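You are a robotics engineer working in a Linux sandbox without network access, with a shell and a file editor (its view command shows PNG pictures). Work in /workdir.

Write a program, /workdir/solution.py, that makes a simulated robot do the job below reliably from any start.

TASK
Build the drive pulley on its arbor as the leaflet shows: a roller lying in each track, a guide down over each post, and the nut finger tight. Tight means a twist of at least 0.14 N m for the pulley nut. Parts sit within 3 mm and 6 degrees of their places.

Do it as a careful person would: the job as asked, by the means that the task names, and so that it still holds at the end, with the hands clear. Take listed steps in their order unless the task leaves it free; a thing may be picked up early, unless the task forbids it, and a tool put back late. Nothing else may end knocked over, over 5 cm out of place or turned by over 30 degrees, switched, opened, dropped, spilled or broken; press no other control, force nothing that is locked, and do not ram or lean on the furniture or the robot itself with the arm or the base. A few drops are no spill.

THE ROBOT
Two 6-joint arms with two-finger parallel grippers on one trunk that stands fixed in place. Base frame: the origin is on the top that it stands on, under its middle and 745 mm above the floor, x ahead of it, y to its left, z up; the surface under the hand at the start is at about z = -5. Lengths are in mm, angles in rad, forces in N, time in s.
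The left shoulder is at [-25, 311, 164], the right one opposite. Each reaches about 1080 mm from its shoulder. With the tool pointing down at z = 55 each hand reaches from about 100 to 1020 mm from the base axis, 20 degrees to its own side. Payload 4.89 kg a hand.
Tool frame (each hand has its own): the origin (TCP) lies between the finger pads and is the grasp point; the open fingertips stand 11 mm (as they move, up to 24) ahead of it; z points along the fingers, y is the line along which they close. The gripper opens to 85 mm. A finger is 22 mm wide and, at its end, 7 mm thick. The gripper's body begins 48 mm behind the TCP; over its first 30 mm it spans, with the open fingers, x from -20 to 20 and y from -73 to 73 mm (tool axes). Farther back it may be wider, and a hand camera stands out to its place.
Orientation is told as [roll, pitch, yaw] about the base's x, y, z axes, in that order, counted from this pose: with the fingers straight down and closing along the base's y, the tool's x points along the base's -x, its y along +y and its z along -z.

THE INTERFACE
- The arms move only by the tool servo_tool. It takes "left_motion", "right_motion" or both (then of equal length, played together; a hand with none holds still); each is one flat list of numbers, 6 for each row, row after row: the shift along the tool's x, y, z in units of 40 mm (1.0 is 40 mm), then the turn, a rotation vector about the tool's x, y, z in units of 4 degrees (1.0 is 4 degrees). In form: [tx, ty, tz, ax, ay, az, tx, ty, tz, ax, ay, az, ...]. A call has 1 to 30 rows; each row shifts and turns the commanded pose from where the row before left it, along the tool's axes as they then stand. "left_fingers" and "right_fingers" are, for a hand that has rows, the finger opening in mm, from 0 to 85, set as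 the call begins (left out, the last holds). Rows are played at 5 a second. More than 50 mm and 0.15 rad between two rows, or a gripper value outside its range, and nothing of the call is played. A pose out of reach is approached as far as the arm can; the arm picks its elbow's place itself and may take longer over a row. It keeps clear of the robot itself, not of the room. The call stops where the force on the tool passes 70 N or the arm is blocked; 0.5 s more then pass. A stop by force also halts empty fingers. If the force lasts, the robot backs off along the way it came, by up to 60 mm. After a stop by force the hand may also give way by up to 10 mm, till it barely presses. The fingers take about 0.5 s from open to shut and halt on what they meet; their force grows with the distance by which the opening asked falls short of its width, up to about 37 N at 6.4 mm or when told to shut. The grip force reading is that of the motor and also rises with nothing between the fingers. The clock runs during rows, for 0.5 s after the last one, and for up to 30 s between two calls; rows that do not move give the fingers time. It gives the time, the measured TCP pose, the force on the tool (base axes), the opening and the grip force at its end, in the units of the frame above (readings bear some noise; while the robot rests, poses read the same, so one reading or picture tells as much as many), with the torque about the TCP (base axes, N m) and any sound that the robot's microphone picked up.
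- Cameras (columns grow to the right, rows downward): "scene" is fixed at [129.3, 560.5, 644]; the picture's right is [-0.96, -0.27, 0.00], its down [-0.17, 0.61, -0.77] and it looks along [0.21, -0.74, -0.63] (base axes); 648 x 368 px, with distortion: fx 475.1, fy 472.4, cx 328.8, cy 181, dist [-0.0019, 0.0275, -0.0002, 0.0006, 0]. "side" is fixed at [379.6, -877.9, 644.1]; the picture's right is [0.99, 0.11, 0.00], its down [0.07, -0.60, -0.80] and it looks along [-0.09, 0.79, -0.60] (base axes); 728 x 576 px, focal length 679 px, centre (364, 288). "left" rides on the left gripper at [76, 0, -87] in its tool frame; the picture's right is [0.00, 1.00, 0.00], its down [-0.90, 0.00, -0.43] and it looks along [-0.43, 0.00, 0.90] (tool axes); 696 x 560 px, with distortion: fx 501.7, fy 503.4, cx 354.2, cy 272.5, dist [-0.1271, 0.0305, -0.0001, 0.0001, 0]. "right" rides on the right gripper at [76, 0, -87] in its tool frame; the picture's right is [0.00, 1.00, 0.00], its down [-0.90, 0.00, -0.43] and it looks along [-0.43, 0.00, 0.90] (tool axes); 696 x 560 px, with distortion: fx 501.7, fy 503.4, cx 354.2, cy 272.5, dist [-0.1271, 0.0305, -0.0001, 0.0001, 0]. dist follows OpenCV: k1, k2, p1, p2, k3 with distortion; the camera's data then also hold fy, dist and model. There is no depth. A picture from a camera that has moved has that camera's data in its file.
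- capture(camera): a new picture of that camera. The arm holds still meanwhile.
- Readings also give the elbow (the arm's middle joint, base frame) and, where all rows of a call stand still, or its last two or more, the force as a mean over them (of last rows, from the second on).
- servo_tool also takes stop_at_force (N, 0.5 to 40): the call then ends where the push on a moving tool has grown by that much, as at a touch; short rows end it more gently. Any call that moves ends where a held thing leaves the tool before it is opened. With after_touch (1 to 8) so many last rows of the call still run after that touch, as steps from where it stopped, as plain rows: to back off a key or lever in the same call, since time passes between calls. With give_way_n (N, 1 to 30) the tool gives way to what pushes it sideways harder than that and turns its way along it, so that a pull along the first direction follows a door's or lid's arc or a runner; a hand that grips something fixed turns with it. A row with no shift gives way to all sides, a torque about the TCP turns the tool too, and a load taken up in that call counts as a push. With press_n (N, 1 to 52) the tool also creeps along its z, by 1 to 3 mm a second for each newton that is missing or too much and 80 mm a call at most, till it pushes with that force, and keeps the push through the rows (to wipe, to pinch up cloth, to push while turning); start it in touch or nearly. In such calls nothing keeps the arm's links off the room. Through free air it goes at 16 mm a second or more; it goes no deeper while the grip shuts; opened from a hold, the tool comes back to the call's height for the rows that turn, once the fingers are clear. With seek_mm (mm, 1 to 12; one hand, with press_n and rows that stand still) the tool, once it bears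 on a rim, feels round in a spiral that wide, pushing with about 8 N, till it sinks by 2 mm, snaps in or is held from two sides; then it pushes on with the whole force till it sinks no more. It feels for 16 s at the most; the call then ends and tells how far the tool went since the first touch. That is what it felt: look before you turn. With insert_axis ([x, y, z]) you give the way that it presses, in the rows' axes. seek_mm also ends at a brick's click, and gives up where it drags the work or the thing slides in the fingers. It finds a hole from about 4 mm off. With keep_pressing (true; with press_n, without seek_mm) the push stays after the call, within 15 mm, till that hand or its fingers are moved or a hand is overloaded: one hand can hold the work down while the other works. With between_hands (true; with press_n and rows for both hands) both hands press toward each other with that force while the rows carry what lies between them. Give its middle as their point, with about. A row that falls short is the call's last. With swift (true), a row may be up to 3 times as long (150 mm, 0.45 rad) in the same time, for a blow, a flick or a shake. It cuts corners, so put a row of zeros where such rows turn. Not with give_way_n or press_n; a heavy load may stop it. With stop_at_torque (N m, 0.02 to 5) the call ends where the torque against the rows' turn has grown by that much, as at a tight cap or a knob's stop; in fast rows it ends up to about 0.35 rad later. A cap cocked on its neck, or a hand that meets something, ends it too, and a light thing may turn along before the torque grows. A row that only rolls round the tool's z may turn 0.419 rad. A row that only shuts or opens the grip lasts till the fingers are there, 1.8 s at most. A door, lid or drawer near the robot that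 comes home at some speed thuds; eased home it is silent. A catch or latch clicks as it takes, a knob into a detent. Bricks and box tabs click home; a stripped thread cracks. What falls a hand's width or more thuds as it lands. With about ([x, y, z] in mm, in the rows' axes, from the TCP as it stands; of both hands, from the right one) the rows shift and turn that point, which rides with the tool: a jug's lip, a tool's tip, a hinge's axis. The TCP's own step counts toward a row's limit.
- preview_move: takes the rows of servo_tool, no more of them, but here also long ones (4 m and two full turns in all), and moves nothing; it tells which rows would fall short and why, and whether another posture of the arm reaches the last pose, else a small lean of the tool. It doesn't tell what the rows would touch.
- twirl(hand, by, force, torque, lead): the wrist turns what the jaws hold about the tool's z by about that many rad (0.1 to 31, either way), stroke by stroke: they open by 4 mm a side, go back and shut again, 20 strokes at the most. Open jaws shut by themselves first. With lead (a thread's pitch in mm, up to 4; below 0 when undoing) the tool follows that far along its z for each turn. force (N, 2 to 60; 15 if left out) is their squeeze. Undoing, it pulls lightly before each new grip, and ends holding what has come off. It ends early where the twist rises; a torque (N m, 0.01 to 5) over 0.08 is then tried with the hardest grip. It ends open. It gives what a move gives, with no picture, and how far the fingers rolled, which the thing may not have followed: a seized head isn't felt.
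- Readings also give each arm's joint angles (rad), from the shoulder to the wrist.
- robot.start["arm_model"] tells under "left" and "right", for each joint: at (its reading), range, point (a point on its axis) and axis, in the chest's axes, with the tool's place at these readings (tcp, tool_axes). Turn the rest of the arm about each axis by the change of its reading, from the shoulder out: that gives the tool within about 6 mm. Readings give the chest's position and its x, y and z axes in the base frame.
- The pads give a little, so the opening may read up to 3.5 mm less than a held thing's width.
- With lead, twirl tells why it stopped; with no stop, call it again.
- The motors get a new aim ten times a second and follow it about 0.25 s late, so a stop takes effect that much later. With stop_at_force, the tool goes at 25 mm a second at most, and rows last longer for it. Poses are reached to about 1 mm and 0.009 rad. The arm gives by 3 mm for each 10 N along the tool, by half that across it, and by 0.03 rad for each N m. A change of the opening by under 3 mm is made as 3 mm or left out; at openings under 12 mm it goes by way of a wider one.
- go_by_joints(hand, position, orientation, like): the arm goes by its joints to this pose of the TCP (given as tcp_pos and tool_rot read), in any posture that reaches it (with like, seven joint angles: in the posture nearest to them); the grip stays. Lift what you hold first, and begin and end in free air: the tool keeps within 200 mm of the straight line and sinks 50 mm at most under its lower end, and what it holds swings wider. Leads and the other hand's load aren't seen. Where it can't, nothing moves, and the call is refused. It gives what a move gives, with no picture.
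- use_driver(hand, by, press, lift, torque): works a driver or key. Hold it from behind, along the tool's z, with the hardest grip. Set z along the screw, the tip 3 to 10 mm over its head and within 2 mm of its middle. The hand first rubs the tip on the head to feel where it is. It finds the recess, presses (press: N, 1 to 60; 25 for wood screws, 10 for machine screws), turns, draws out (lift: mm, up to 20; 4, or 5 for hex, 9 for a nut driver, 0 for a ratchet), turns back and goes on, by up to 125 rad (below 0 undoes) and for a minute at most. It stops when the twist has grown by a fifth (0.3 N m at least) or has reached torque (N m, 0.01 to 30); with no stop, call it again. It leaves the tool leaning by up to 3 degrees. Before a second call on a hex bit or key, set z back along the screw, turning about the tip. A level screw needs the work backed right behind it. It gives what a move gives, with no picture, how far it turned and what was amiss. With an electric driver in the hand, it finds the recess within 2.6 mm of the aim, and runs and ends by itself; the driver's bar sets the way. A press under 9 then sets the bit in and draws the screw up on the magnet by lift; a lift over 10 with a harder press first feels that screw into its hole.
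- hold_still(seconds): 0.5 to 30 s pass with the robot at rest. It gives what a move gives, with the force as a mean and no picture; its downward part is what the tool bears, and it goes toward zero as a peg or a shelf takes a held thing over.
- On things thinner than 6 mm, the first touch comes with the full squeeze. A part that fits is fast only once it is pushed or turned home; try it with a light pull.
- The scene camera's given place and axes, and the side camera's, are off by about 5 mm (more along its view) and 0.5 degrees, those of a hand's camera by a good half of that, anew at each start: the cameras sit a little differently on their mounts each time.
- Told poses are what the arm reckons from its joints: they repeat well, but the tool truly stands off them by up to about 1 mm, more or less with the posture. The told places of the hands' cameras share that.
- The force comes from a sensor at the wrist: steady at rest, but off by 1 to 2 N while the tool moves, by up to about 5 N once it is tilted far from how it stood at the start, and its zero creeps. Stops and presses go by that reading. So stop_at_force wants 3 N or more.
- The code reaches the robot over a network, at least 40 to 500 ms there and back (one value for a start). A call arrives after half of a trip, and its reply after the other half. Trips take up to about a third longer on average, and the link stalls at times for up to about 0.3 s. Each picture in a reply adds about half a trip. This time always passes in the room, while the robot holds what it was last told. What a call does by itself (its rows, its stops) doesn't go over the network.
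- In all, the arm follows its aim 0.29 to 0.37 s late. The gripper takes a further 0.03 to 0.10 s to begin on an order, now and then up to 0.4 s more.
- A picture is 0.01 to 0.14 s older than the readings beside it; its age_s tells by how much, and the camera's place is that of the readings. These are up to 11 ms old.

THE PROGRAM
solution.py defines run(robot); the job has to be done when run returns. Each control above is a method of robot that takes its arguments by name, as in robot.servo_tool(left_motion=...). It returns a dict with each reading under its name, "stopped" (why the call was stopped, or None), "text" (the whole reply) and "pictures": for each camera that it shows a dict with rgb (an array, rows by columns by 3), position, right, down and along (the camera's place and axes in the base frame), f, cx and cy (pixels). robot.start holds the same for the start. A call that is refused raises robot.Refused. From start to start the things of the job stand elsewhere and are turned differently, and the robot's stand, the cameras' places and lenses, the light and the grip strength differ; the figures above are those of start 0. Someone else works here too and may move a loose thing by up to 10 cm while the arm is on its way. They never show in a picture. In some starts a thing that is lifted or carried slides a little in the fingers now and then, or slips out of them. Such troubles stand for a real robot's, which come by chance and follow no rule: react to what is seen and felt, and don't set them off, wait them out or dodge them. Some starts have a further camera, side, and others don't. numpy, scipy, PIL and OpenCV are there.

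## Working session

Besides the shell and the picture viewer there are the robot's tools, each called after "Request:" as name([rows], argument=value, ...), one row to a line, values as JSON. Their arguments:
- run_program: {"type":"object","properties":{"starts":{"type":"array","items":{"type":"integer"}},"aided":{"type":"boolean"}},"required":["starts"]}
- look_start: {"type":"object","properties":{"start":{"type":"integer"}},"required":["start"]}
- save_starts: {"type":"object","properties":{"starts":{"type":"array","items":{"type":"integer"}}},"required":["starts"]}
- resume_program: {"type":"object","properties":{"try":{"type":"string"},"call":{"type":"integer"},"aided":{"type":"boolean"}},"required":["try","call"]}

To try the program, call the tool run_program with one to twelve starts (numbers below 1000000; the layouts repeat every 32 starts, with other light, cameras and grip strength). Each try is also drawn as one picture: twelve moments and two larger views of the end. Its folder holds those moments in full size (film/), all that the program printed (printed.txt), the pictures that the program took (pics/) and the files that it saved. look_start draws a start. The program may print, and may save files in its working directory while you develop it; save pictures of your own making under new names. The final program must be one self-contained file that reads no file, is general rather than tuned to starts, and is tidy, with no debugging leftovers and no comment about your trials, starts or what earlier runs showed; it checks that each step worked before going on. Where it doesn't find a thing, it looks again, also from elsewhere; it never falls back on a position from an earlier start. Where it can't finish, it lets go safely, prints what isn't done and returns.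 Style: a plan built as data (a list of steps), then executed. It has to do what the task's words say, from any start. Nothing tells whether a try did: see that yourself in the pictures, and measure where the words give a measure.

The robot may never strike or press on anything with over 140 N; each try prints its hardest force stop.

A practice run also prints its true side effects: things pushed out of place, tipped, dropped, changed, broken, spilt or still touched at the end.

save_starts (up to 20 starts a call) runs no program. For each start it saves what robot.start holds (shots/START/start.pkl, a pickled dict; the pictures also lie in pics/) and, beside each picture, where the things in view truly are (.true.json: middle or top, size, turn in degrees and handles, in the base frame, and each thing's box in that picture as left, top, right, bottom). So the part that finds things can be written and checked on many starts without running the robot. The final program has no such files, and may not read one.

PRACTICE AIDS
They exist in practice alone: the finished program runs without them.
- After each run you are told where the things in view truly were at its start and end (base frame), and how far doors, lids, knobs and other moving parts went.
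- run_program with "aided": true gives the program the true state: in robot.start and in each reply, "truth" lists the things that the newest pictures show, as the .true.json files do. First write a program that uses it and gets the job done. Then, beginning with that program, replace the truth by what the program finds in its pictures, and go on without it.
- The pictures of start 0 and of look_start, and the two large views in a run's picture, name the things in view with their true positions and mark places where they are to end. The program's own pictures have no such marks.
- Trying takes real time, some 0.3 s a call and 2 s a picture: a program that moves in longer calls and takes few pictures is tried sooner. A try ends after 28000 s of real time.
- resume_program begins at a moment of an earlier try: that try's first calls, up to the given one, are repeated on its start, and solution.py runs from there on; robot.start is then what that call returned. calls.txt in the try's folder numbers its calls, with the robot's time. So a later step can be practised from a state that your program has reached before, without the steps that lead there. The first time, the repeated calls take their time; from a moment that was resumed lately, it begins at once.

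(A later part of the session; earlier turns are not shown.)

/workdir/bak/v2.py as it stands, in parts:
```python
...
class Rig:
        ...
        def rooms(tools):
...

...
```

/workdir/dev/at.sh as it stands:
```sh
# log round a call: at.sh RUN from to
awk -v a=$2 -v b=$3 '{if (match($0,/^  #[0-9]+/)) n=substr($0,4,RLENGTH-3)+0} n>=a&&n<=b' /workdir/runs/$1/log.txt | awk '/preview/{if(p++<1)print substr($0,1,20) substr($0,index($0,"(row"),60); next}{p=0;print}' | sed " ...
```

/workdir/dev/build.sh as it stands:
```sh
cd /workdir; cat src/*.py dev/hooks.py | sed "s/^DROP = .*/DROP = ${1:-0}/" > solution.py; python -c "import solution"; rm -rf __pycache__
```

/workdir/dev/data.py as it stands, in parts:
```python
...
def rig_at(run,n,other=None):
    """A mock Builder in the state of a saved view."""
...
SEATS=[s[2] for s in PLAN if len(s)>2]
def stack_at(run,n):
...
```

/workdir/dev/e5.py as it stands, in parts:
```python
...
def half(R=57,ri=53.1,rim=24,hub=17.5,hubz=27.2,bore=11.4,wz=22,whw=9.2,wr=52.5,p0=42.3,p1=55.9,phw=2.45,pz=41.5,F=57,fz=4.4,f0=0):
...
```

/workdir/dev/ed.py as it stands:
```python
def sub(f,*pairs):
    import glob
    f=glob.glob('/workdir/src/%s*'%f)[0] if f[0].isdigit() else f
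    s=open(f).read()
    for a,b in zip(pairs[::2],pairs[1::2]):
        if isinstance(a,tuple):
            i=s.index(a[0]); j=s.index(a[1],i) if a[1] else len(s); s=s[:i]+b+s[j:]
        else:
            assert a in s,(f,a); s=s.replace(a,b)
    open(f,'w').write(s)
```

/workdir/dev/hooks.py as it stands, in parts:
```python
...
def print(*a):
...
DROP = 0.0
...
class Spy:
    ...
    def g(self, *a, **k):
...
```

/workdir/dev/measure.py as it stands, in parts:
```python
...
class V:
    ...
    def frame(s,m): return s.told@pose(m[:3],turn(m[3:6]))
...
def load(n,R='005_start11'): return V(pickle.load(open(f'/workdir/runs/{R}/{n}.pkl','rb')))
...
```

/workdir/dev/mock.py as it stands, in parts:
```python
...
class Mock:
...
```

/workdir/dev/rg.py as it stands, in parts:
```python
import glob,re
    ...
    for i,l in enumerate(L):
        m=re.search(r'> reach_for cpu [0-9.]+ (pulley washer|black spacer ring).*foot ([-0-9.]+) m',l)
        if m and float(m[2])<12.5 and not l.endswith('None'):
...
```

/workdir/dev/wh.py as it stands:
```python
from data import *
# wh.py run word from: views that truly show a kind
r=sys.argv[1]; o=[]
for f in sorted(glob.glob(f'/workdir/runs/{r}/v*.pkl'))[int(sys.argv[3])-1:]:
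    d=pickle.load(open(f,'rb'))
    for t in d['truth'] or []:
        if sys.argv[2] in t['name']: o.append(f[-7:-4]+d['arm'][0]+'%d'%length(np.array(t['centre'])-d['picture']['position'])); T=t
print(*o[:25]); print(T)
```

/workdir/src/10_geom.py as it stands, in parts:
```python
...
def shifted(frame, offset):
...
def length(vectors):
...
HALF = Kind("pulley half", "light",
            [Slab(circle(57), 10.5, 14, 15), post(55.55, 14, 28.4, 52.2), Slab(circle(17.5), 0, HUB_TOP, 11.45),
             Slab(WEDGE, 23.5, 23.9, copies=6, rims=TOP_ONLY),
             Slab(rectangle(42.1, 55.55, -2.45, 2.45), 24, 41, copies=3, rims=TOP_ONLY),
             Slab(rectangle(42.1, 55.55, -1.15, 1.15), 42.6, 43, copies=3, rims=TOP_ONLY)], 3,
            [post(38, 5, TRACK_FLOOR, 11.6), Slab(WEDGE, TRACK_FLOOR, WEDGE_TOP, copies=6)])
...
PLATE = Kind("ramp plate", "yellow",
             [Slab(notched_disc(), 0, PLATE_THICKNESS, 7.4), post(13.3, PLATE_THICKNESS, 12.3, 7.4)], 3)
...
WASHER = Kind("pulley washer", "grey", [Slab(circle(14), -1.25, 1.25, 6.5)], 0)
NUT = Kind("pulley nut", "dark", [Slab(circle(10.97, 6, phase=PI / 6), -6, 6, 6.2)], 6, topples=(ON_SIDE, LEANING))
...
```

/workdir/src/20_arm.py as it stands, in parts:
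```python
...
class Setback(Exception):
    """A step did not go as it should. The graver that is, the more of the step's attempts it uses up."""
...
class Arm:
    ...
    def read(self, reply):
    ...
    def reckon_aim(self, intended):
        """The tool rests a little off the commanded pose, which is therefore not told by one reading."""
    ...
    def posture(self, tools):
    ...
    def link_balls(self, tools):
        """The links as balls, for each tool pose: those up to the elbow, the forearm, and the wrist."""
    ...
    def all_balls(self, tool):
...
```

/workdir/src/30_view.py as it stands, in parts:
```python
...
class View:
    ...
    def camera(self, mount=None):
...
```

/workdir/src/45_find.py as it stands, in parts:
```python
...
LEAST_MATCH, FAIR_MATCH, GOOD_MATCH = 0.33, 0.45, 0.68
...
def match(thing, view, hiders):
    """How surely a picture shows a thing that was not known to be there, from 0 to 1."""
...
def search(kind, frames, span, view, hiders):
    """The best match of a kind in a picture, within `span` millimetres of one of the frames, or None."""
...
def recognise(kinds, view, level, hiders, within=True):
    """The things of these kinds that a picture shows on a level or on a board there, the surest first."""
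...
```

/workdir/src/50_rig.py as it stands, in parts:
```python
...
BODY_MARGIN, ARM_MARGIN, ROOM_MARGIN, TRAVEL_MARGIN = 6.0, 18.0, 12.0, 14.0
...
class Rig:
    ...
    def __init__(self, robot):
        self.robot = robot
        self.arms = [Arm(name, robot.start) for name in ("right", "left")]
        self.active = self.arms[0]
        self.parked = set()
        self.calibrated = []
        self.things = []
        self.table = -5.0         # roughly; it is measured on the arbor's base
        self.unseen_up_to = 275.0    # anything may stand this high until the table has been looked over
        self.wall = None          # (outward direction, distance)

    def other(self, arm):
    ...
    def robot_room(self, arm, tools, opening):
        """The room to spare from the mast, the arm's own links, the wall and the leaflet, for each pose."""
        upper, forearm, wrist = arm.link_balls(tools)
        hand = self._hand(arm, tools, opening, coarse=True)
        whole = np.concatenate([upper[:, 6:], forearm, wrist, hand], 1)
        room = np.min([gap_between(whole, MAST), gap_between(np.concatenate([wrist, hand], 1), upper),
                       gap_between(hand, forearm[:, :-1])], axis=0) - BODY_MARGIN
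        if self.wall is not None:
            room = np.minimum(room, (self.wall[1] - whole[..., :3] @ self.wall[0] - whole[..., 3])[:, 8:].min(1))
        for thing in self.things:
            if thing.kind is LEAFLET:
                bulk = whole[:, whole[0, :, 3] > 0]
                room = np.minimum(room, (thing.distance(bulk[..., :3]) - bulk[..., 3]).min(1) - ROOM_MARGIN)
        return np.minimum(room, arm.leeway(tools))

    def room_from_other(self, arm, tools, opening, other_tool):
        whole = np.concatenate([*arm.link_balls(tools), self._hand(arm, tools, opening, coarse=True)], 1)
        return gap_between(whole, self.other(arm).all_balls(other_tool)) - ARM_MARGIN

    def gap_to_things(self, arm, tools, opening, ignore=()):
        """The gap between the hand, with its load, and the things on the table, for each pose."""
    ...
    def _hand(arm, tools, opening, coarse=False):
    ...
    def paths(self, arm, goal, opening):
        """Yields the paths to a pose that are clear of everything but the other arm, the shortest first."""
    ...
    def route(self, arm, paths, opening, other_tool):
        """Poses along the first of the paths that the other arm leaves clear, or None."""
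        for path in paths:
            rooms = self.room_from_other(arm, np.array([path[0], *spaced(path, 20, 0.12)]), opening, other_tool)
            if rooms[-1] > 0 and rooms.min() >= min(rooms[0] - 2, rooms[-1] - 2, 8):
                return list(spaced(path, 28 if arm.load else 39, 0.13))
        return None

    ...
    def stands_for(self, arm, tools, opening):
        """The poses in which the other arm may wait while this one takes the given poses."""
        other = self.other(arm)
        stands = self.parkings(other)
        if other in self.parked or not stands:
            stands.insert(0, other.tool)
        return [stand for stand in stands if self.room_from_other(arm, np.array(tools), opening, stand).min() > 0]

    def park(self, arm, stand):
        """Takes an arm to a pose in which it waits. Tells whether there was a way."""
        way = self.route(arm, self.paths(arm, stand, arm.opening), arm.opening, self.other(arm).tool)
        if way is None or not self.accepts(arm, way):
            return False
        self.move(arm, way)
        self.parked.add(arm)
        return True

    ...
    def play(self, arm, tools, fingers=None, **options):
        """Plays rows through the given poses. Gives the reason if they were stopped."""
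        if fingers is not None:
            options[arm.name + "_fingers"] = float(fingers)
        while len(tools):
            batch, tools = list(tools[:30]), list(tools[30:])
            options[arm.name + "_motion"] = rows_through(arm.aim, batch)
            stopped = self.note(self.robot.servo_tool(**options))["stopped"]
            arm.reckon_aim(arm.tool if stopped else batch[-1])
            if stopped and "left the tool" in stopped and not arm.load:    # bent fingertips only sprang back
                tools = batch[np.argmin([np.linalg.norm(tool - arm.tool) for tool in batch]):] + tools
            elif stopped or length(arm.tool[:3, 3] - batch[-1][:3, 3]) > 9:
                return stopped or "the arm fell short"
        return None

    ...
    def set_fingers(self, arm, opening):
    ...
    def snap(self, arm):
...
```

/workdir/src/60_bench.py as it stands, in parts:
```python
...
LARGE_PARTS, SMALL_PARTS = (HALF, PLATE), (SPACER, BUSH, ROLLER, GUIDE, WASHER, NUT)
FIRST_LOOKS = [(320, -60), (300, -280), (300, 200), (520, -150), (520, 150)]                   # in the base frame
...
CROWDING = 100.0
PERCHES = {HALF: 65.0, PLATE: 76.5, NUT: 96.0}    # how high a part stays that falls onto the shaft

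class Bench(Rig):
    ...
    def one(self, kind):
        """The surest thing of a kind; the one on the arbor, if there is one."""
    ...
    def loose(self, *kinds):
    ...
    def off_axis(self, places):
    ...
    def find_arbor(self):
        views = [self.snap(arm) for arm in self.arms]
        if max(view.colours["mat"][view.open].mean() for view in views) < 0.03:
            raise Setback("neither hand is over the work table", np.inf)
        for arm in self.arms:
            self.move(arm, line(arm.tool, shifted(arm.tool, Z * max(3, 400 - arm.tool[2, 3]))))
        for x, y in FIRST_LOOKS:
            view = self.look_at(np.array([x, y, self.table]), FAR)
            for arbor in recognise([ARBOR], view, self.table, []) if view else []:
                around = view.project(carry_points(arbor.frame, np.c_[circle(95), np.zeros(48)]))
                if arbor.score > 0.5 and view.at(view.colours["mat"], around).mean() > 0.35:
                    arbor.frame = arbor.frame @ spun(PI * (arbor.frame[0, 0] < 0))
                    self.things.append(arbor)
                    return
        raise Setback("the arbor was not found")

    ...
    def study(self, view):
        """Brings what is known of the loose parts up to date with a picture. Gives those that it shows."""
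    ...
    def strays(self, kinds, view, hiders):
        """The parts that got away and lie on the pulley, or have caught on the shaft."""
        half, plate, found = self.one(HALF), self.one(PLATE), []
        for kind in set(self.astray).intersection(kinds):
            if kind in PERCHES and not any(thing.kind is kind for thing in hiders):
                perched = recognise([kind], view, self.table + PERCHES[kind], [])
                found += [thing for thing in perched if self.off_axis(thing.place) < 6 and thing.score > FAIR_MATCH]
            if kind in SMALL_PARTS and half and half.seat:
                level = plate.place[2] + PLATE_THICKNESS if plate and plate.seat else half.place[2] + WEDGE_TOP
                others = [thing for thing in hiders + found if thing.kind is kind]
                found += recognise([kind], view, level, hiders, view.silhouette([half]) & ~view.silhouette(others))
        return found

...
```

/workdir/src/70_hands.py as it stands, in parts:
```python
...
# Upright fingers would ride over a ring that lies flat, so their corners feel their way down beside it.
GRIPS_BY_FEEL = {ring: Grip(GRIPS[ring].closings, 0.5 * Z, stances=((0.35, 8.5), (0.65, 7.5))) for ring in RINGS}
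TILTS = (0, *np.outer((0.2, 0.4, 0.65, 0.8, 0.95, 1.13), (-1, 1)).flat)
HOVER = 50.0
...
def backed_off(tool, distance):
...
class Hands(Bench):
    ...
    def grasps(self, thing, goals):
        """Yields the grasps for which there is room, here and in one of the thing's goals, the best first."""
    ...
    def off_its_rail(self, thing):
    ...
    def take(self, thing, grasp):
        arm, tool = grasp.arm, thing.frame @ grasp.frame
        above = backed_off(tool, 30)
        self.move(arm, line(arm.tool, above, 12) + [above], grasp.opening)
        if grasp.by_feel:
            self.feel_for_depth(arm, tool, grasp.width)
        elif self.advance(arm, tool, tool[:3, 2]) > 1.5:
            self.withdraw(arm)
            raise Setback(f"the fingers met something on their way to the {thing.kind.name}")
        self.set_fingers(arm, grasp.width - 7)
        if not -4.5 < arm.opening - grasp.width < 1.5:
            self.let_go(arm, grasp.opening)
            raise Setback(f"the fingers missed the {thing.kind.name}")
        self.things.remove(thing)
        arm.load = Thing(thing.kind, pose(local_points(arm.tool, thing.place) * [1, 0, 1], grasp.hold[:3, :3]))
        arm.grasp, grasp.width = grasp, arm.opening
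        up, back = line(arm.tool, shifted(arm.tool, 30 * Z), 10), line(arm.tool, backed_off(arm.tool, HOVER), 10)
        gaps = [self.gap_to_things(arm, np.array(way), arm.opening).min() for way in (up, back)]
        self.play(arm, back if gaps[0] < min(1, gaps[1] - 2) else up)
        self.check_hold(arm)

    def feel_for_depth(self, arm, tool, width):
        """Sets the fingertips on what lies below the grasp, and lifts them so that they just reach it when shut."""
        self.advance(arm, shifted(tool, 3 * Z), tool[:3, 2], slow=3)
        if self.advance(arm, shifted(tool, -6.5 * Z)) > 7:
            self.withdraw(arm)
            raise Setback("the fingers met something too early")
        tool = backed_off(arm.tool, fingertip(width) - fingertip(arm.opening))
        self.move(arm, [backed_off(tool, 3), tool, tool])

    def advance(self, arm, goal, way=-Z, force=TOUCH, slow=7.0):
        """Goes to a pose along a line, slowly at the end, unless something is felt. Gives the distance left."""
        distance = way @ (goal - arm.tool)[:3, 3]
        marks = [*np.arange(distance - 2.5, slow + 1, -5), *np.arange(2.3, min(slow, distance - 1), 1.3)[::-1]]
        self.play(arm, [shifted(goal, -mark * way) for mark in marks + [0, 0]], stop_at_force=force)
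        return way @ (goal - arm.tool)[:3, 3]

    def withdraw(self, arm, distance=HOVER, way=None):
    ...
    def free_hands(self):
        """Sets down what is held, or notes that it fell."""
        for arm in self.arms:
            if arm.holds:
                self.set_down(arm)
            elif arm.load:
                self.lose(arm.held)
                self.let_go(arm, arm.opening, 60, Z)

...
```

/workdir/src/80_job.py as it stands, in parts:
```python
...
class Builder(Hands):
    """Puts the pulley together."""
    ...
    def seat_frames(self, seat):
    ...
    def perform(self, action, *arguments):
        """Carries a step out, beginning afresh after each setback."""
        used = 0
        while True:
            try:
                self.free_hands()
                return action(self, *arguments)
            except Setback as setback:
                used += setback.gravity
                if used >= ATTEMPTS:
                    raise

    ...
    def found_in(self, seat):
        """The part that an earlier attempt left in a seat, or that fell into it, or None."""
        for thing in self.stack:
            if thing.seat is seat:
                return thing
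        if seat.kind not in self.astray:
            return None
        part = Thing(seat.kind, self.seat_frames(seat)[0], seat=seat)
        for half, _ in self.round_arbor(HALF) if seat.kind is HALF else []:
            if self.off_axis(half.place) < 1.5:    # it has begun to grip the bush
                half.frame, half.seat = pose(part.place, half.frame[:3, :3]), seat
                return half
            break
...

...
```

View /tmp/a.png

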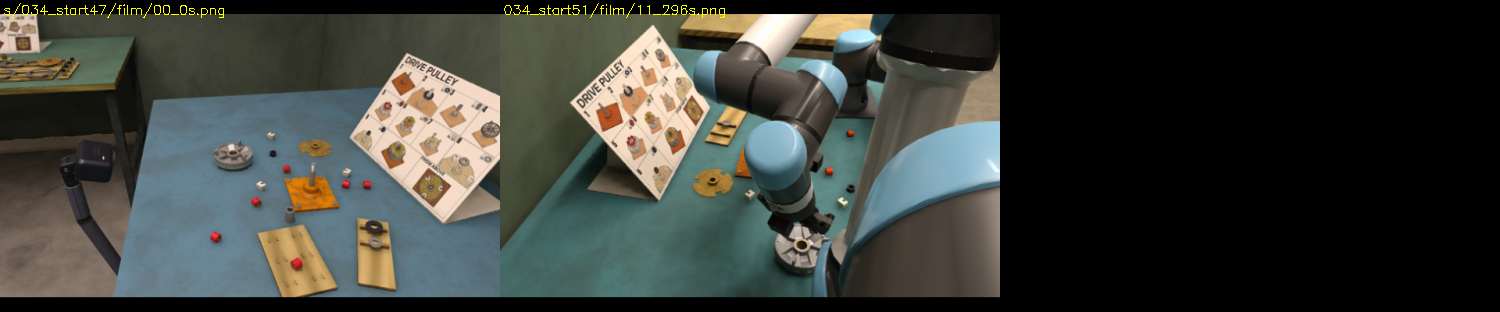

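```bash
cd /workdir/dev; grep "servo_tool left" ../runs/034_start51/log.txt | tail -2 | cut -c1-120; grep -l "near the other arm" ../runs/*/log.txt; grep -h "preview" ../runs/0[23]*/log.txt | sed 's/.*preview//; s/[-0-9.]\+/N/g' | cut -c1-150 | sort | uniq -c | sort -rn | head; grep -h "blocked" ../runs/0*/log.txt | grep -o "blocked[^;]*" | sort | uniq -c; cat > t.py <<'E'
from data import *
l=[x for x in open('/workdir/runs/034_start51/log.txt') if 'servo_tool left' in x][-1]
p=eval(re.search(r'(\[[^\]]*\]) F',l)[1])
b,arm,v=rig_at('034_start51',35,np.array(p)); o=b.other(arm); print(o.posture(o.tool),o.tool[:3,3],arm.posture(arm.tool))
def rep(T,op):
    whole = np.concatenate([*arm.link_balls(T[None]), b._hand(arm, T[None], op, coarse=True)], 1)[0]; ob=o.all_balls(o.tool)
    D=length(whole[:,None,:3]-ob[None,:,:3])-whole[:,None,3]-ob[None,:,3]; i,j=np.unravel_index(D.argmin(),D.shape); print(D.min(),i,whole[i],j,ob[j],T[:3,3])
rep(arm.tool,85)
h=b.one(HALF); g=next(b.grasps(h,b.seat_frames(SEATS[2]))); T=backed_off(h.frame@g.frame,HOVER)
for t in b.route(arm,b.paths(arm,T,49),49,o.tool): rep(t,49)
E
./py t.py; head -12 ../runs/034_start47/log.txt | cut -c1-150
```

```text
  #64 servo_tool left 14  [419.9, 286.1, 351.3] F [0.4, 1.1, 0.1] o 85.3 t 91.9  
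  #72 servo_tool left 14  [322.4, 726.0, 351.8] F [0.6, -0.4, 0.8] o 85.3 t 111.6  
../runs/023_start3/log.txt
../runs/027_start22/log.txt
../runs/034_start51/log.txt
     64  left hand would fall short row N (row N: the arm would meet the robot's body; short by N mm and N rad; no clear posture reaches the last pose from he
     31  right hand would fall short row N, N, N, N (row N: the arm would meet the other arm; short by N mm and N rad; no clear posture reaches the last pose 
     30  left hand would fall short row N, N, N (row N: the arm would meet the robot's body; short by N mm and N rad; another posture of the arm reaches the l
     28  right hand would fall short row N (row N: the arm would meet the other arm; short by N mm and N rad; no clear posture reaches the last pose from here
     26  right hand would fall short row N, N, N, N, N, N (row N: the arm would meet the other arm; short by N mm and N rad; no clear posture reaches the last
     26  left hand would fall short row N, N, N, N (row N: the arm would meet the robot's body; short by N mm and N rad; another posture of the arm reaches th
     25  right hand would fall short row N, N, N, N, N, N, N, N, N, N (row N: the arm would meet the other arm; short by N mm and N rad; another posture of th
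     25  left hand would fall short row N, N (row N: the arm would meet the robot's body; short by N mm and N rad; another posture of the arm reaches the last
     23  right hand would fall short row N, N, N, N, N, N, N, N, N, N, N, N, N, N (row N: the arm would meet the other arm; short by N mm and N rad; another p
     22  left hand would fall short row N, N (row N: the arm would meet the other arm; short by N mm and N rad; no clear posture reaches the last pose from he
     11 blocked (arm near the other arm)
      2 blocked (arm near the other arm) {'stops so far': 1}
      2 blocked (arm near the other arm) {'stops so far': 2}
      1 blocked (arm near the other arm) {'stops so far': 3}
      1 blocked (arm near the other arm) {'stops so far': 4}
      1 blocked (arm near the other arm) {'stops so far': 5}
      1 blocked (arm near the other arm) {'stops so far': 6}
      1 blocked (arm near the other arm) {'stops so far': 7}
      1 blocked (arm near the other arm) {'stops so far': 8}
      2 blocked (arm near the robot's body)
      1 blocked (arm near the robot's body) {'stops so far': '2, the hardest at 70 N'}
      1 blocked (arm near the robot's body) {'stops so far': 1}
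      1 blocked (forearm on something outside) {'the right forearm leant on something, up to 70 N': '', 'hardest press of base, trunk or arm so far': '68 N', 'stops so far': 1}
      1 blocked (forearm on something outside) {'the right forearm leant on something, up to 79 N': '', 'hardest press of base, trunk or arm so far': '77 N', 'stops so far': 1}
[ -1.2 380.  430.    0.   -0.    0. ] [322.59 725.62 352.1 ] [  1.05 751.18 188.64   0.44  -0.     0.01]
27.16679188318328 47 [222.01 259.68 182.22  18.  ] 9 [204.47 363.83 164.1   62.  ] [264.7 208.5 134.2]
22.254951339016927 49 [229.81 266.48 182.42  18.  ] 9 [204.47 363.83 164.1   62.  ] [263.4  209.27 115.26]
18.063240283616025 49 [226.72 268.52 158.08  18.  ] 9 [204.47 363.83 164.1   62.  ] [261.97 210.46  92.52]
18.187260862849882 49 [225.25 269.6  145.98  18.  ] 9 [204.47 363.83 164.1   62.  ] [261.31 211.17  81.19]
  view 1 right find_arbor eye [ 577. -282.  359.]
  view 2 left find_arbor eye [577. 283. 359.]
  #3 servo_tool right 4  [653.2, -281.5, 400.2] F [0.1, 0.3, -0.7] o 85.2 t 2.1  
  #4 servo_tool left 4  [652.5, 282.3, 400.8] F [-0.2, 0.1, -0.5] o 85.2 t 3.7  
  #6 servo_tool right 13 {'right_fingers': 85.0} [347.1, -44.8, 354.0] F [-0.3, 0.4, 0.3] o 85.2 t 7.2  
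  view 3 right find_arbor eye [320. -61. 465.]
  #9 servo_tool right 9 {'right_fingers': 85.0} [331.0, -280.5, 353.7] F [0.3, 1.2, 1.0] o 85.2 t 10.2  
  view 4 right find_arbor eye [ 300. -281.  465.]
  #12 servo_tool right 16 {'right_fingers': 85.0} [331.4, 199.6, 354.1] F [0.0, 0.5, -0.1] o 85.2 t 14.7  
  view 5 right find_arbor eye [300. 199. 465.]
  #15 servo_tool right 14 {'right_fingers': 85.0} [547.6, -165.4, 354.2] F [0.0, 1.4, -0.1] o 85.2 t 18.7  
  view 6 right find_arbor eye [ 520. -150.  465.]
```

```bash
cd /workdir/dev; sed -i 's/0\[23\]\*/034*/; s/s\[1:5\]/s[2:6]/' rg.py; ./py rg.py; ./py wh.py 034_start56 washer 120; python vk.py 034_start56 washer 45 250 120 121 122 123 124 125
```

```text
034_start48 140 r ring 0.5 z 20.3 F 2.0 o 52.1 | z 22.1 F 1.5 o 52.1 | z 23.3 F 5.1 o 37.6 | z 52.7 F 1.1 o 37.6
034_start48 612 washer -0.2 z 17.1 F 1.2 o 42.0 | z 18.4 F 0.3 o 42.0 | z 18.8 F 3.2 o 27.3 | z 48.6 F 0.0 o 27.3
034_start49 493 washer 0.9 z 20.0 F 5.3 o 42.2 | z 20.6 F 1.8 o 41.4 | z 21.1 F 2.2 o 27.7 | z 50.5 F 1.3 o 27.7
034_start50 176 r ring 0.1 z 25.4 F 0.3 o 52.0 | z 27.0 F -0.4 o 52.0 | z 28.1 F 2.0 o 31.3 | z 27.0 F -0.1 o 52.0
034_start50 196 r ring 0.4 z 22.6 F 1.1 o 52.0 | z 24.7 F -0.2 o 52.0 | z 24.9 F 0.4 o 37.6 | z 54.5 F -0.6 o 37.6
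034_start50 942 washer -0.4 z 24.0 F 0.1 o 42.0 | z 26.1 F -1.1 o 42.3 | z 27.9 F 6.3 o 21.2 | z 28.1 F -1.2 o 42.0
034_start50 971 washer -0.1 z 24.0 F -0.4 o 42.3 | z 25.2 F -0.7 o 42.3 | z 25.6 F -0.2 o 27.5 | z 45.3 F -0.8 o 20.1
034_start50 1001 washer 0.7 z 24.6 F 0.4 o 37.6 | z 25.9 F -0.7 o 37.6 | z 28.0 F 5.5 o 21.6 | z 28.2 F -0.5 o 37.6
034_start50 1030 washer 0.2 z 24.2 F -0.5 o 42.3 | z 26.1 F -0.7 o 42.3 | z 28.1 F 1.4 o 19.6 | z 27.8 F 7.6 o 20.1
034_start50 1060 washer 0.3 z 24.9 F -0.4 o 42.3 | z 27.1 F -1.1 o 42.3 | z 28.0 F 4.2 o 21.2 | z 28.1 F -1.0 o 42.3
034_start50 1089 washer 0.6 z 23.9 F -0.1 o 42.3 | z 25.8 F -0.9 o 42.3 | z 27.9 F 6.7 o 20.7 | z 28.1 F -0.7 o 42.3
034_start50 1118 washer -0.2 z 24.0 F -0.8 o 42.0 | z 25.6 F -1.3 o 42.0 | z 26.1 F -1.0 o 27.2 | z 55.7 F -1.5 o 27.2
034_start54 139 r ring 1.6 z 17.4 F 2.0 o 51.7 | z 19.0 F 0.2 o 51.9 | z 21.4 F 1.6 o 30.8 | z 21.1 F 5.2 o 30.8
034_start54 160 r ring 2.0 z 14.2 F 4.9 o 51.9 | z 15.3 F 0.2 o 51.9 | z 16.3 F 2.7 o 37.7 | z 45.5 F -0.4 o 37.7
034_start56 135 r ring -1.5 z 21.6 F 0.7 o 52.5 | z 23.2 F -0.7 o 52.5 | z 23.2 F -0.4 o 38.1 | z 53.4 F -0.9 o 38.1
034_start58 630 washer 7.5 z 27.0 F 1.4 o 41.9 | z 28.2 F -0.3 o 41.9 | z 30.7 F 5.3 o 21.1 | z 31.0 F -0.3 o 41.9
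034_start58 659 washer 8.1 z 27.0 F 0.5 o 41.9 | z 28.4 F -1.0 o 41.9 | z 28.6 F -0.4 o 27.5 | z 57.9 F -1.0 o 27.5
034_start58 691 washer 0.7 z 23.3 F 1.0 o 41.6 | z 24.8 F -1.0 o 41.9 | z 25.6 F 1.9 o 21.1 | z 24.8 F -0.3 o 41.9
034_start58 720 washer 1.1 z 21.8 F 0.0 o 42.2 | z 22.9 F -0.6 o 42.2 | z 22.9 F -1.1 o 27.5 | z 53.0 F -1.9 o 27.5
034_start59 176 r ring 10.0 z 28.1 F 1.9 o 52.4 | z 30.3 F 0.9 o 52.4 | z 30.5 F 0.8 o 37.6 | z 60.4 F 0.0 o 37.6
120r220 121r208 122r249 123r209 124r225 125r234 126r249 127r200 128r248 129r179 130r240 131r446 132r258 133r179 134r183 135r402 136r489 137r489 138r452 139r539 140r540 141r432 142r223 143r295 144r283
{'name': 'pulley washer', 'centre': [420.0, -168.0, 66.0], 'size': [28.0, 28.0, 2.0], 'yaw': -62.0, 'tilt': 0, 'foot_top_z': [64.0, 67.0]}
```

View /tmp/a.png

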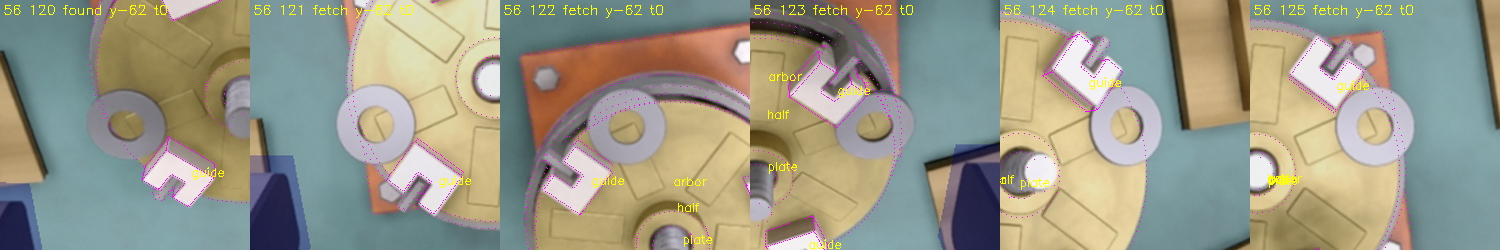

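```bash
cd /workdir/dev; sh at.sh 034_start56 557 590 150 | grep -v "#" | head -20; sh sm.sh 034_start62 | cut -c1-900 | head -2;  grep "reach_for cpu" ../runs/034_start62/log.txt | tail -2 | cut -c1-170
```

```text
  view 120 right found_in
 > measure_stack arbor [-0.36 -0.14  0.  ] 0.0 pulley half [-0.16  0.02  0.  ] -0.1 ramp plate [-0.35 -0.36  0.  ] 0.3
 > sits pulley washer False m 0.61 c 0.08 off [-0.35 -0.07  0.  ]
 > found_in False
  view 121 right fetch
 > study washer[ 420 -168   66]0.87
  view 122 right fetch
 > study
  view 123 right fetch
 > study
  view 124 right fetch
 > study
  view 125 right fetch
 > study washer[ 420 -168   65]0.89
  view 126 right fetch
 > study washer[ 420 -168   66]0.90
  view 127 right reach_for
 > locate pulley washer [ 419.9  -167.78   64.77] up [-0.04 -0.09  1.  ] 0.89
 > reach_for pulley washer [ 419.99 -167.76   64.38] moved [-0.1  -0.16 -1.56] [-0.   0.   1.5] foot 68.1 m 0.89 None
  view 128 right fetch
== 034_start62
[-0.2 0.90 c0.1] SD [5.7 0.81 c3.8] SD [17.9 0.82 c0.1] 1.37 +0.86 spacer;[-1.5 0.82 c0.1] -1.65 +0.78 bush;[-0.1 0.76 c1.2] 29.86 P +0.74 half;[-0.4 0.02 Non c][0.8 0.89 c0.5] ! NO0.01[-0.1 0.93 c20.2] SD [0.2 0.90 c0.2] 5.28 +0.79 weight; NO-0.02[-0.5 0.83 c0.4] 5.89 +0.87 weight; NO0.09[0.3 0.88 c0.7] ! NO0.22[7.1 0.88 c0.4] 5.36 +0.78 weight; NO-0.01[0.4 0.87 c1.4] 5.92 +0.83 weight; NO0.08[1.4 0.86 c1.3] ! NO0.15[0.1 0.88 c1.8] 5.3 +0.82 weight; NO0.01 ! NO-0.04 !;
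 > reach_for cpu 3.0 roller weight [ 542.95 -392.27    9.88] moved [0.04 0.16 1.48] [-0.1  0.1 -0.5] foot 1.4 m 0.86 ('right', np.float64(1.3), 31, True)
 > reach_for cpu 2.9 roller weight [334.28 -67.24   8.55] moved [ 0.01 -0.04  0.02] [ 0.  -0.  -0.3] foot 0.1 m 0.88 ('right', np.float64(1.8), 31, True)
```

```bash
cd /workdir/dev; cat > rl.py <<'E'
from data import *
for f in sorted(glob.glob('/workdir/runs/0[23]*/log.txt')):
    if not os.path.exists(f[:-7]+'v001.pkl'): continue
    L=open(f).read().split('\n'); kind=None; n=0
    for i,l in enumerate(L):
        m=re.match(r'  view (\d+)',l); n=int(m[1]) if m else n
        m=re.search(r'> reach_for cpu [0-9.]+ ([a-z ]+) \[',l); kind=m[1] if m else kind
        if kind=='roller weight' and l.startswith('  #') and ('left the tool' in l or 'TEST DROP' in l):
            p=np.array(eval(re.search(r'(\[[^\]]*\]) F',l)[1]))
            def seen(a,b):
                o=[]
                for k in range(a,b):
                    if os.path.exists(f[:-7]+'v%03d.pkl'%k): o+=[t['centre'] for t in pickle.load(open(f[:-7]+'v%03d.pkl'%k,'rb'))['truth'] or [] if t['name']==kind and t['centre'][2]<30]
                return np.array(o)
            A,B=seen(1,n+1),seen(n+1,n+90)
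            if len(A) and len(B):
                new=[q for q in B if length(A-q).min()>8]; d=[]
                for q in new:
                    x=int(length((q-p)[:2]))
                    if all(abs(x-y)>4 for y in d): d.append(x)
                print(f[14:-8],'T' if 'TEST' in l else 'n',p.round(),re.findall(r'at r \d+|row \d+',l),re.findall(r'(?:left|right) \d+',l)[:1],d[:4])
E
./py rl.py
```

```text
023_start5 n [267. -32. 108.] ['row 5'] ['right 9'] [38]
024_start5 n [ 368. -289.   66.] ['row 4'] ['right 4'] []
025_start11 n [ 333. -172.  118.] ['row 19'] ['left 30'] [26, 389]
025_start23 n [420.  55. 148.] ['row 6'] ['left 24'] [14]
025_start30 n [ 460. -303.   96.] ['row 6'] ['right 14'] [61]
026_start10 T [ 442. -133.  148.] ['at r 54'] ['right 13'] [121, 209, 237]
026_start10 T [ 281. -110.  148.] ['at r 108'] ['right 14'] [89, 102]
026_start13 T [ 480. -110.  148.] ['at r 144'] ['right 24'] [121, 336, 146, 159]
026_start13 T [338. -93. 132.] ['at r 67'] ['right 30'] [24, 49]
026_start13 T [369. -51. 148.] ['at r 23'] ['right 14'] [100]
026_start13 T [350. -80. 149.] ['at r 51'] ['left 11'] [64]
026_start16 T [ 373. -264.  108.] ['at r 138'] ['left 30'] [17, 211]
026_start16 T [ 353. -104.  142.] ['at r 24'] ['left 22'] [63]
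026_start21 T [ 270. -135.  145.] ['at r 59'] ['right 21'] [27, 92, 162, 157]
026_start21 T [ 334. -165.  138.] ['at r 39'] ['right 25'] [96, 90]
026_start21 T [ 340. -124.  144.] ['at r 12'] ['right 26'] []
026_start65 T [298. -40. 142.] ['at r 17'] ['right 26'] [288]
026_start9 T [404. -59. 118.] ['at r 61'] ['right 22'] [13, 215, 199]
026_start9 T [242. -31. 148.] ['at r 119'] ['right 14'] [51, 81]
027_start26 n [389.  36. 146.] ['row 10'] ['left 17'] [22]
029_start18 n [ 470. -192.  142.] ['row 7'] ['left 24'] [36]
030_start23 T [237. -85. 148.] ['at r 80'] ['left 30'] [46]
030_start34 T [ 306. -144.  114.] ['at r 107'] ['right 14'] [75]
030_start35 n [285. -61. 146.] ['row 12'] ['right 30'] [17]
030_start36 T [383. -35. 149.] ['at r 19'] ['right 18'] [145]
030_start37 T [297.  40. 127.] ['at r 51'] ['right 20'] [1346, 2334, 2367]
030_start37 T [ 384. -104.  121.] ['at r 123'] ['right 14'] [2222, 2255]
030_start38 T [298.  17. 110.] ['at r 87'] ['right 22'] [52, 103, 252]
030_start38 T [357. -30. 149.] ['at r 40'] ['right 14'] [189]
030_start39 T [384. -71. 146.] ['at r 26'] ['right 24'] [238, 75]
030_start39 T [ 359. -122.  145.] ['at r 69'] ['right 17'] [23]
030_start40 T [ 188. -186.   87.] ['at r 135'] ['right 25'] [132]
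030_start42 T [ 337. -127.  144.] ['at r 50'] ['right 10'] [253, 152]
030_start42 T [339.  -0. 145.] ['at r 142'] ['right 30'] [28]
030_start45 T [397. -41. 145.] ['at r 39'] ['right 24'] [64, 231]
030_start46 T [330.  18. 143.] ['at r 24'] ['right 15'] [152, 122, 198]
030_start46 T [336. -25. 142.] ['at r 25'] ['right 16'] [78, 164]
030_start46 n [444. -99. 115.] ['row 10'] ['right 16'] [35]
034_start50 T [ 303. -118.  150.] ['at r 72'] ['left 30'] [25, 233]
034_start58 n [431. 101.  81.] ['row 10'] ['right 10'] [47, 190]
034_start62 n [ 360. -346.  111.] ['row 8'] ['right 15'] [31, 304, 442, 280]
034_start62 T [ 279. -171.  147.] ['at r 30'] ['right 11'] [277, 117]
034_start62 n [ 347. -237.  128.] ['row 11'] ['right 15'] [170]
```

```bash
cd /workdir/dev; cat > t.py <<'E'
import pickle,glob,numpy as np
o=[]
for f in sorted(glob.glob('/workdir/shots/*/start.pkl'),key=lambda f:int(f.split('/')[3])):
    s=pickle.load(open(f,'rb')); p=s['pictures']['scene']; e,a=np.array(p['position']),np.array(p['along'])
    o.append('%s:z%d r%d t%.2f'%(f.split('/')[3],e[2],np.linalg.norm(e-a*e[2]/a[2]),s['chest axes'][0][2]))
print(*o,sep=' | ')
E
python t.py; sed -n 1,144p ../src/30_view.py | grep -n -B2 -A22 "def colours"
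```

```text
0:z644 r396 t0.00 | 1:z1274 r2064 t0.04 | 2:z795 r490 t0.00 | 3:z799 r506 t0.00 | 4:z1008 r403 t0.00 | 5:z896 r470 t0.00 | 6:z648 r284 t0.00 | 7:z935 r498 t0.00 | 8:z646 r352 t0.00 | 9:z777 r364 t0.00 | 10:z872 r494 t0.00 | 11:z925 r284 t0.00 | 12:z778 r309 t0.00 | 13:z682 r359 t0.00 | 14:z679 r456 t0.00 | 15:z658 r338 t0.00 | 16:z717 r438 t0.00 | 17:z791 r306 t0.00 | 18:z704 r361 t0.00 | 19:z836 r255 t0.00 | 20:z929 r459 t0.00 | 21:z815 r450 t0.00 | 22:z637 r296 t0.00 | 23:z678 r375 t0.00 | 24:z852 r336 t0.00 | 25:z600 r296 t0.00 | 26:z646 r252 t0.00 | 27:z757 r363 t0.00 | 28:z341 r719 t0.00 | 29:z634 r389 t0.00 | 30:z657 r251 t0.00 | 31:z703 r200 t0.00 | 32:z762 r315 t0.00 | 33:z1186 r2015 t0.04 | 43:z712 r313 t0.00 | 52:z712 r366 t0.00 | 57:z611 r288 t0.00 | 65:z694 r257 t0.00 | 97:z1329 r1838 t0.04 | 100011:z742 r252 t0.00
84-
85-    @cached_property
86:    def colours(self):
87-        """How well each pixel goes with each colour."""
88-        logs = np.log(blurred(self.smooth, 0.8) / self.white + 4)
89-        warm, blue = logs[..., 0] - logs[..., 1], logs[..., 2] - logs[..., 1]
90-        light = logs[..., 1] - np.median(logs[self.open, 1])
91-        mat = ramp(warm, -0.11, -0.21)
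92-        grey = (1 - mat) * ramp(blue, -0.24, -0.13) * ramp(warm, 0.26, 0.13)
93-        return {"mat": mat, "grey": grey, "dark": grey * ramp(light, 0.5, -0.3), "light": grey * ramp(light, -0.9, -0.2),
94-                "white": grey * ramp(light, -0.5, 0.7), "red": ramp(warm + 0.65 * np.minimum(blue, 0), 0.27, 0.48),
95-                "orange": ramp(warm, 0.22, 0.33) * ramp(blue, -0.05, -0.18),
96-                "yellow": ramp(blue, -0.13, -0.22) * ramp(warm, 0.45, 0.33) * ramp(warm, -0.08, 0.02)}
97-
98-    def edge_field(self, level):
99-        """Each pixel's edge as a doubled direction, of length 1 if it is clear, in the picture halved so often."""
100-        if level not in self._fields:
101-            tones = np.sqrt(self.smooth + 6)
102-            for _ in range(level):
103-                tones = cv2.pyrDown(tones)
104-            across, down = cv2.Scharr(tones, -1, 1, 0), cv2.Scharr(tones, -1, 0, 1)
105-            energy, shown = np.sum(across ** 2 + down ** 2, -1), self.open[::2 ** level, ::2 ** level]
106-            doubled = np.stack([np.sum(across ** 2 - down ** 2, -1), np.sum(2 * across * down, -1)], -1)
107-            faint = 10 * float(np.percentile(energy[shown], 35)) + 12
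108-            self._fields[level] = doubled * (shown / (energy + faint))[..., None]
```

Request:
save_starts(starts=[47])

```text
shots/47: start.pkl, pics/000_scene.true.json, pics/000_right.true.json, pics/000_left.true.json, pics/000_side.true.json
```

```bash
cd /workdir/dev; cat > t.py <<'E'
import pickle,glob,numpy as np
o=[]
for f in sorted(glob.glob('/workdir/shots/*/start.pkl'),key=lambda f:int(f.split('/')[3])):
    s=pickle.load(open(f,'rb')); p=s['pictures']['scene']; e,a=np.array(p['position']),np.array(p['along'])
    S=np.linspace(e,e+2000*a,200); o.append('%s:%d'%(f.split('/')[3],S[np.argmin(np.linalg.norm(S[:,:2]-(320,-60),axis=1)),2]))
print(*o)
E
python t.py; cat > p.py <<'E'
from ed import sub
sub('60',('        views = [self.snap(arm) for arm in self.arms]','        for arm in self.arms:\n            self.move'),
'''        camera = self.robot.start["pictures"]["scene"]    # it is trained on the work
        sight = np.linspace(camera["position"], camera["position"] + 2000 * np.array(camera["along"]), 200)
        if sight[length(sight[:, :2] - FIRST_LOOKS[0]).argmin(), 2] > 500:
            raise Setback("the work lies on a top high above the robot's shoulders", np.inf)
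''',
'PERCHES = {HALF: 65.0, PLATE: 76.5, NUT: 96.0}    # how high a part stays that falls onto the shaft',
'PERCHES = {HALF: (36, 43, 50, 57, 64), PLATE: (76.5,), NUT: (96,)}    # how high a part may stay that falls onto the shaft',
('                perched = recognise','            if kind in SMALL_PARTS and half'),
'''                perched = [thing for height in PERCHES[kind] for thing in recognise([kind], view, self.table + height, [])
                           if self.off_axis(thing.place) < 6 and thing.score > FAIR_MATCH]
                found += sorted(perched, key=lambda thing: thing.score)[-1:]
''')
sub('70','0.5 * Z, stances=((0.35','2.5 * Z, stances=((0.35',
('    def feel_for_depth','    def advance'),'',
('        if grasp.by_feel:\n','            self.withdraw(arm)\n            raise Setback(f"the fingers met'),
'''        if self.advance(arm, tool, tool[:3, 2]) > 1.5:
''',
'''        self.set_fingers(arm, grasp.width - 7)
''','''        if grasp.by_feel:
            self.advance(arm, shifted(tool, -8.5 * Z))
        self.set_fingers(arm, grasp.width - 7)
''')
sub('80',"            if self.off_axis(half.place) < 1.5:    # it has begun to grip the bush\n",
"            if self.off_axis(half.place) < (6 if half.foot < self.table + 63 else 1.5):    # it grips the bush\n",
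"        used = 0\n","        used = self.shyness = 0\n")
sub('50','''        self.wall = None ''','''        self.shyness = 0.0        # the further room that is kept since the robot's own guard stopped an arm
        self.wall = None ''',
'axis=0) - BODY_MARGIN\n','axis=0) - BODY_MARGIN - self.shyness / 2\n',
'all_balls(other_tool)) - ARM_MARGIN\n','all_balls(other_tool)) - ARM_MARGIN - self.shyness\n',
'min(rooms[0] - 2, rooms[-1] - 2, 8)','min(rooms[0] - 2, rooms[-1] - 2, 16)',
'while this one takes the given poses."""','while this one takes the given ones; cramped ones last."""',
('        return [stand for stand in stands if self.room_from_other','    def park('),
'''        rooms = np.array([self.room_from_other(arm, np.array(tools), opening, stand).min() for stand in stands])
        return [stands[k] for k in np.argsort(-np.minimum(rooms // 8, 3), kind="stable") if rooms[k] > 0]

''',
'''            arm.reckon_aim(arm.tool if stopped else batch[-1])
''','''            arm.reckon_aim(arm.tool if stopped else batch[-1])
            self.shyness += 12 * ("arm near" in (stopped or ""))
''')
E
python p.py; cat > t.py <<'E'
from data import *
for r,ns in (('034_start61',(42,43,44,45,46)),('034_start50',(55,56,57))):
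  for n in ns:
    b,v,ld=stack_at(r,n); b.astray[HALF]=Z; t0=time.time()
    print(r,n,[(t.kind.name,t.place,round(t.score,2),b.off_axis(t.place)) for t in b.study(v) if t.kind is HALF],[t['foot_top_z'] for t in v.d['truth'] if 'half' in t['name']],time.time()-t0)
b,v,ld=stack_at('034_start56',128)
w=b.loose(WASHER)[0]; print(w.place,b.off_its_rail(w))
for g in itertools.islice(b.grasps(w,b.seat_frames(SEATS[-2])),4): print(g.arm.name,round(g.cost,1),g.opening,g.by_feel,(w.frame@g.frame)[:3,2],b.gap_to_things(g.arm,(w.frame@g.frame)[None],g.width,[w]))
E
sed -i '1a import time' t.py; ./py t.py
```

```text
0:115 1:841 2:186 3:199 4:48 5:203 6:114 7:222 8:68 9:121 10:254 11:-45 12:107 13:93 14:106 15:112 16:120 17:-4 18:-8 19:-173 20:329 21:152 22:0 23:32 24:-17 25:6 26:29 27:-18 28:148 29:141 30:9 31:9 32:88 33:821 43:82 47:863 52:186 57:8 65:18 97:840 100011:21
034_start61 42 [('pulley half', array([ 303.96, -127.84,   45.4 ]), 0.75, np.float64(0.35527566853784376))] [[45.0, 90.0]] 3.8491687774658203
034_start61 43 [('pulley half', array([ 303.68, -127.9 ,   45.69]), 0.72, np.float64(0.3432816031439014))] [[45.0, 90.0]] 11.712022304534912
034_start61 44 [('pulley half', array([ 304.23, -127.19,   46.31]), 0.69, np.float64(1.0540046294638175))] [[45.0, 90.0]] 6.227713584899902
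034_start61 45 [('pulley half', array([ 304.45, -127.85,   45.48]), 0.7, np.float64(0.6653293524740163))] [[45.0, 90.0]] 4.054316282272339
034_start61 46 [('pulley half', array([ 304.11, -127.48,   46.22]), 0.68, np.float64(0.7474393922451371))] [[45.0, 90.0]] 5.171252727508545
034_start50 55 [('pulley half', array([370.24, -95.03,  49.65]), 0.75, np.float64(0.24797371025742435))] [[50.0, 93.0]] 3.2670862674713135
034_start50 56 [('pulley half', array([369.76, -95.23,  50.47]), 0.72, np.float64(0.7227586769241274))] [[50.0, 93.0]] 7.677213907241821
034_start50 57 [('pulley half', array([370.05, -94.78,  49.93]), 0.69, np.float64(0.5334121424655589))] [[50.0, 93.0]] 4.321536064147949
[ 419.99 -167.76   64.38] True
right 0.8 42 True [-0.33 -0.09 -0.94] [1.54]
right 0.8 42 True [-0.3  -0.17 -0.94] [1.54]
right 0.9 42 True [ 0.3   0.17 -0.94] [0.89]
right 0.9 42 True [-0.24 -0.24 -0.94] [1.54]
```

```bash
cd /workdir/dev; sed -i 's/argmin(), 2\] > 500:/argmin(), 2] > 620:/' ../src/60_bench.py; cat ../src/*.py > ../bak/v7.py; sed -n 62,84p ../src/30_view.py; sh build.sh 0; cat rb.sh; cat > t.py <<'E'
from data import *
for s in (47,0):
    b=Builder(Mock(s))
    try: b.find_arbor()
    except Exception as e: print(s,repr(e))
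E
./py t.py
```

```text
    def scale(self, point):
        """Pixels for each millimetre at a point."""
        return self.focal[0] / length(point - self.eye)

    def relief(self, things):
        """For each pixel, how high the things reach that cover it."""
        relief = np.full(self.rgb.shape[:2], -np.inf, np.float32)
        pieces = [[carry_points(thing.frame, wall) for wall in slab.walls]
                  for thing in things for slab in thing.kind.slabs + thing.kind.filling]
        for walls in sorted(pieces, key=lambda walls: walls[0][..., 2].max()):
            top = float(walls[0][..., 2].max())
            walls = [np.rint(8 * self.project(wall)).astype(np.int32) for wall in walls]
            for face in (0, 1):
                cv2.fillPoly(relief, [wall[face] for wall in walls], top, shift=3)
            for low, high in walls:
                for panel in np.stack([low, high, np.roll(high, 1, 0), np.roll(low, 1, 0)], 1):
                    cv2.fillConvexPoly(relief, panel, top, shift=3)
        return relief

    def silhouette(self, things):
        return np.isfinite(self.relief(things))

./py rb.py 0 /tmp/${1}0.pkl & ./py rb.py 1 /tmp/${1}1.pkl; wait; ./py rb2.py $1 v
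/workdir/src/30_view.py:128: RuntimeWarning: Mean of empty slice.
  white = self.smooth[self._fingers([(8, 2.5, 9.5, -30, -8)])].mean(0) * [1, 1, 1.04]
numpy/_core/_methods.py:136: RuntimeWarning: invalid value encountered in divide
  ret = um.true_divide(
47 Setback("the work lies on a top high above the robot's shoulders")
0 Setback('the arbor was not found')
```

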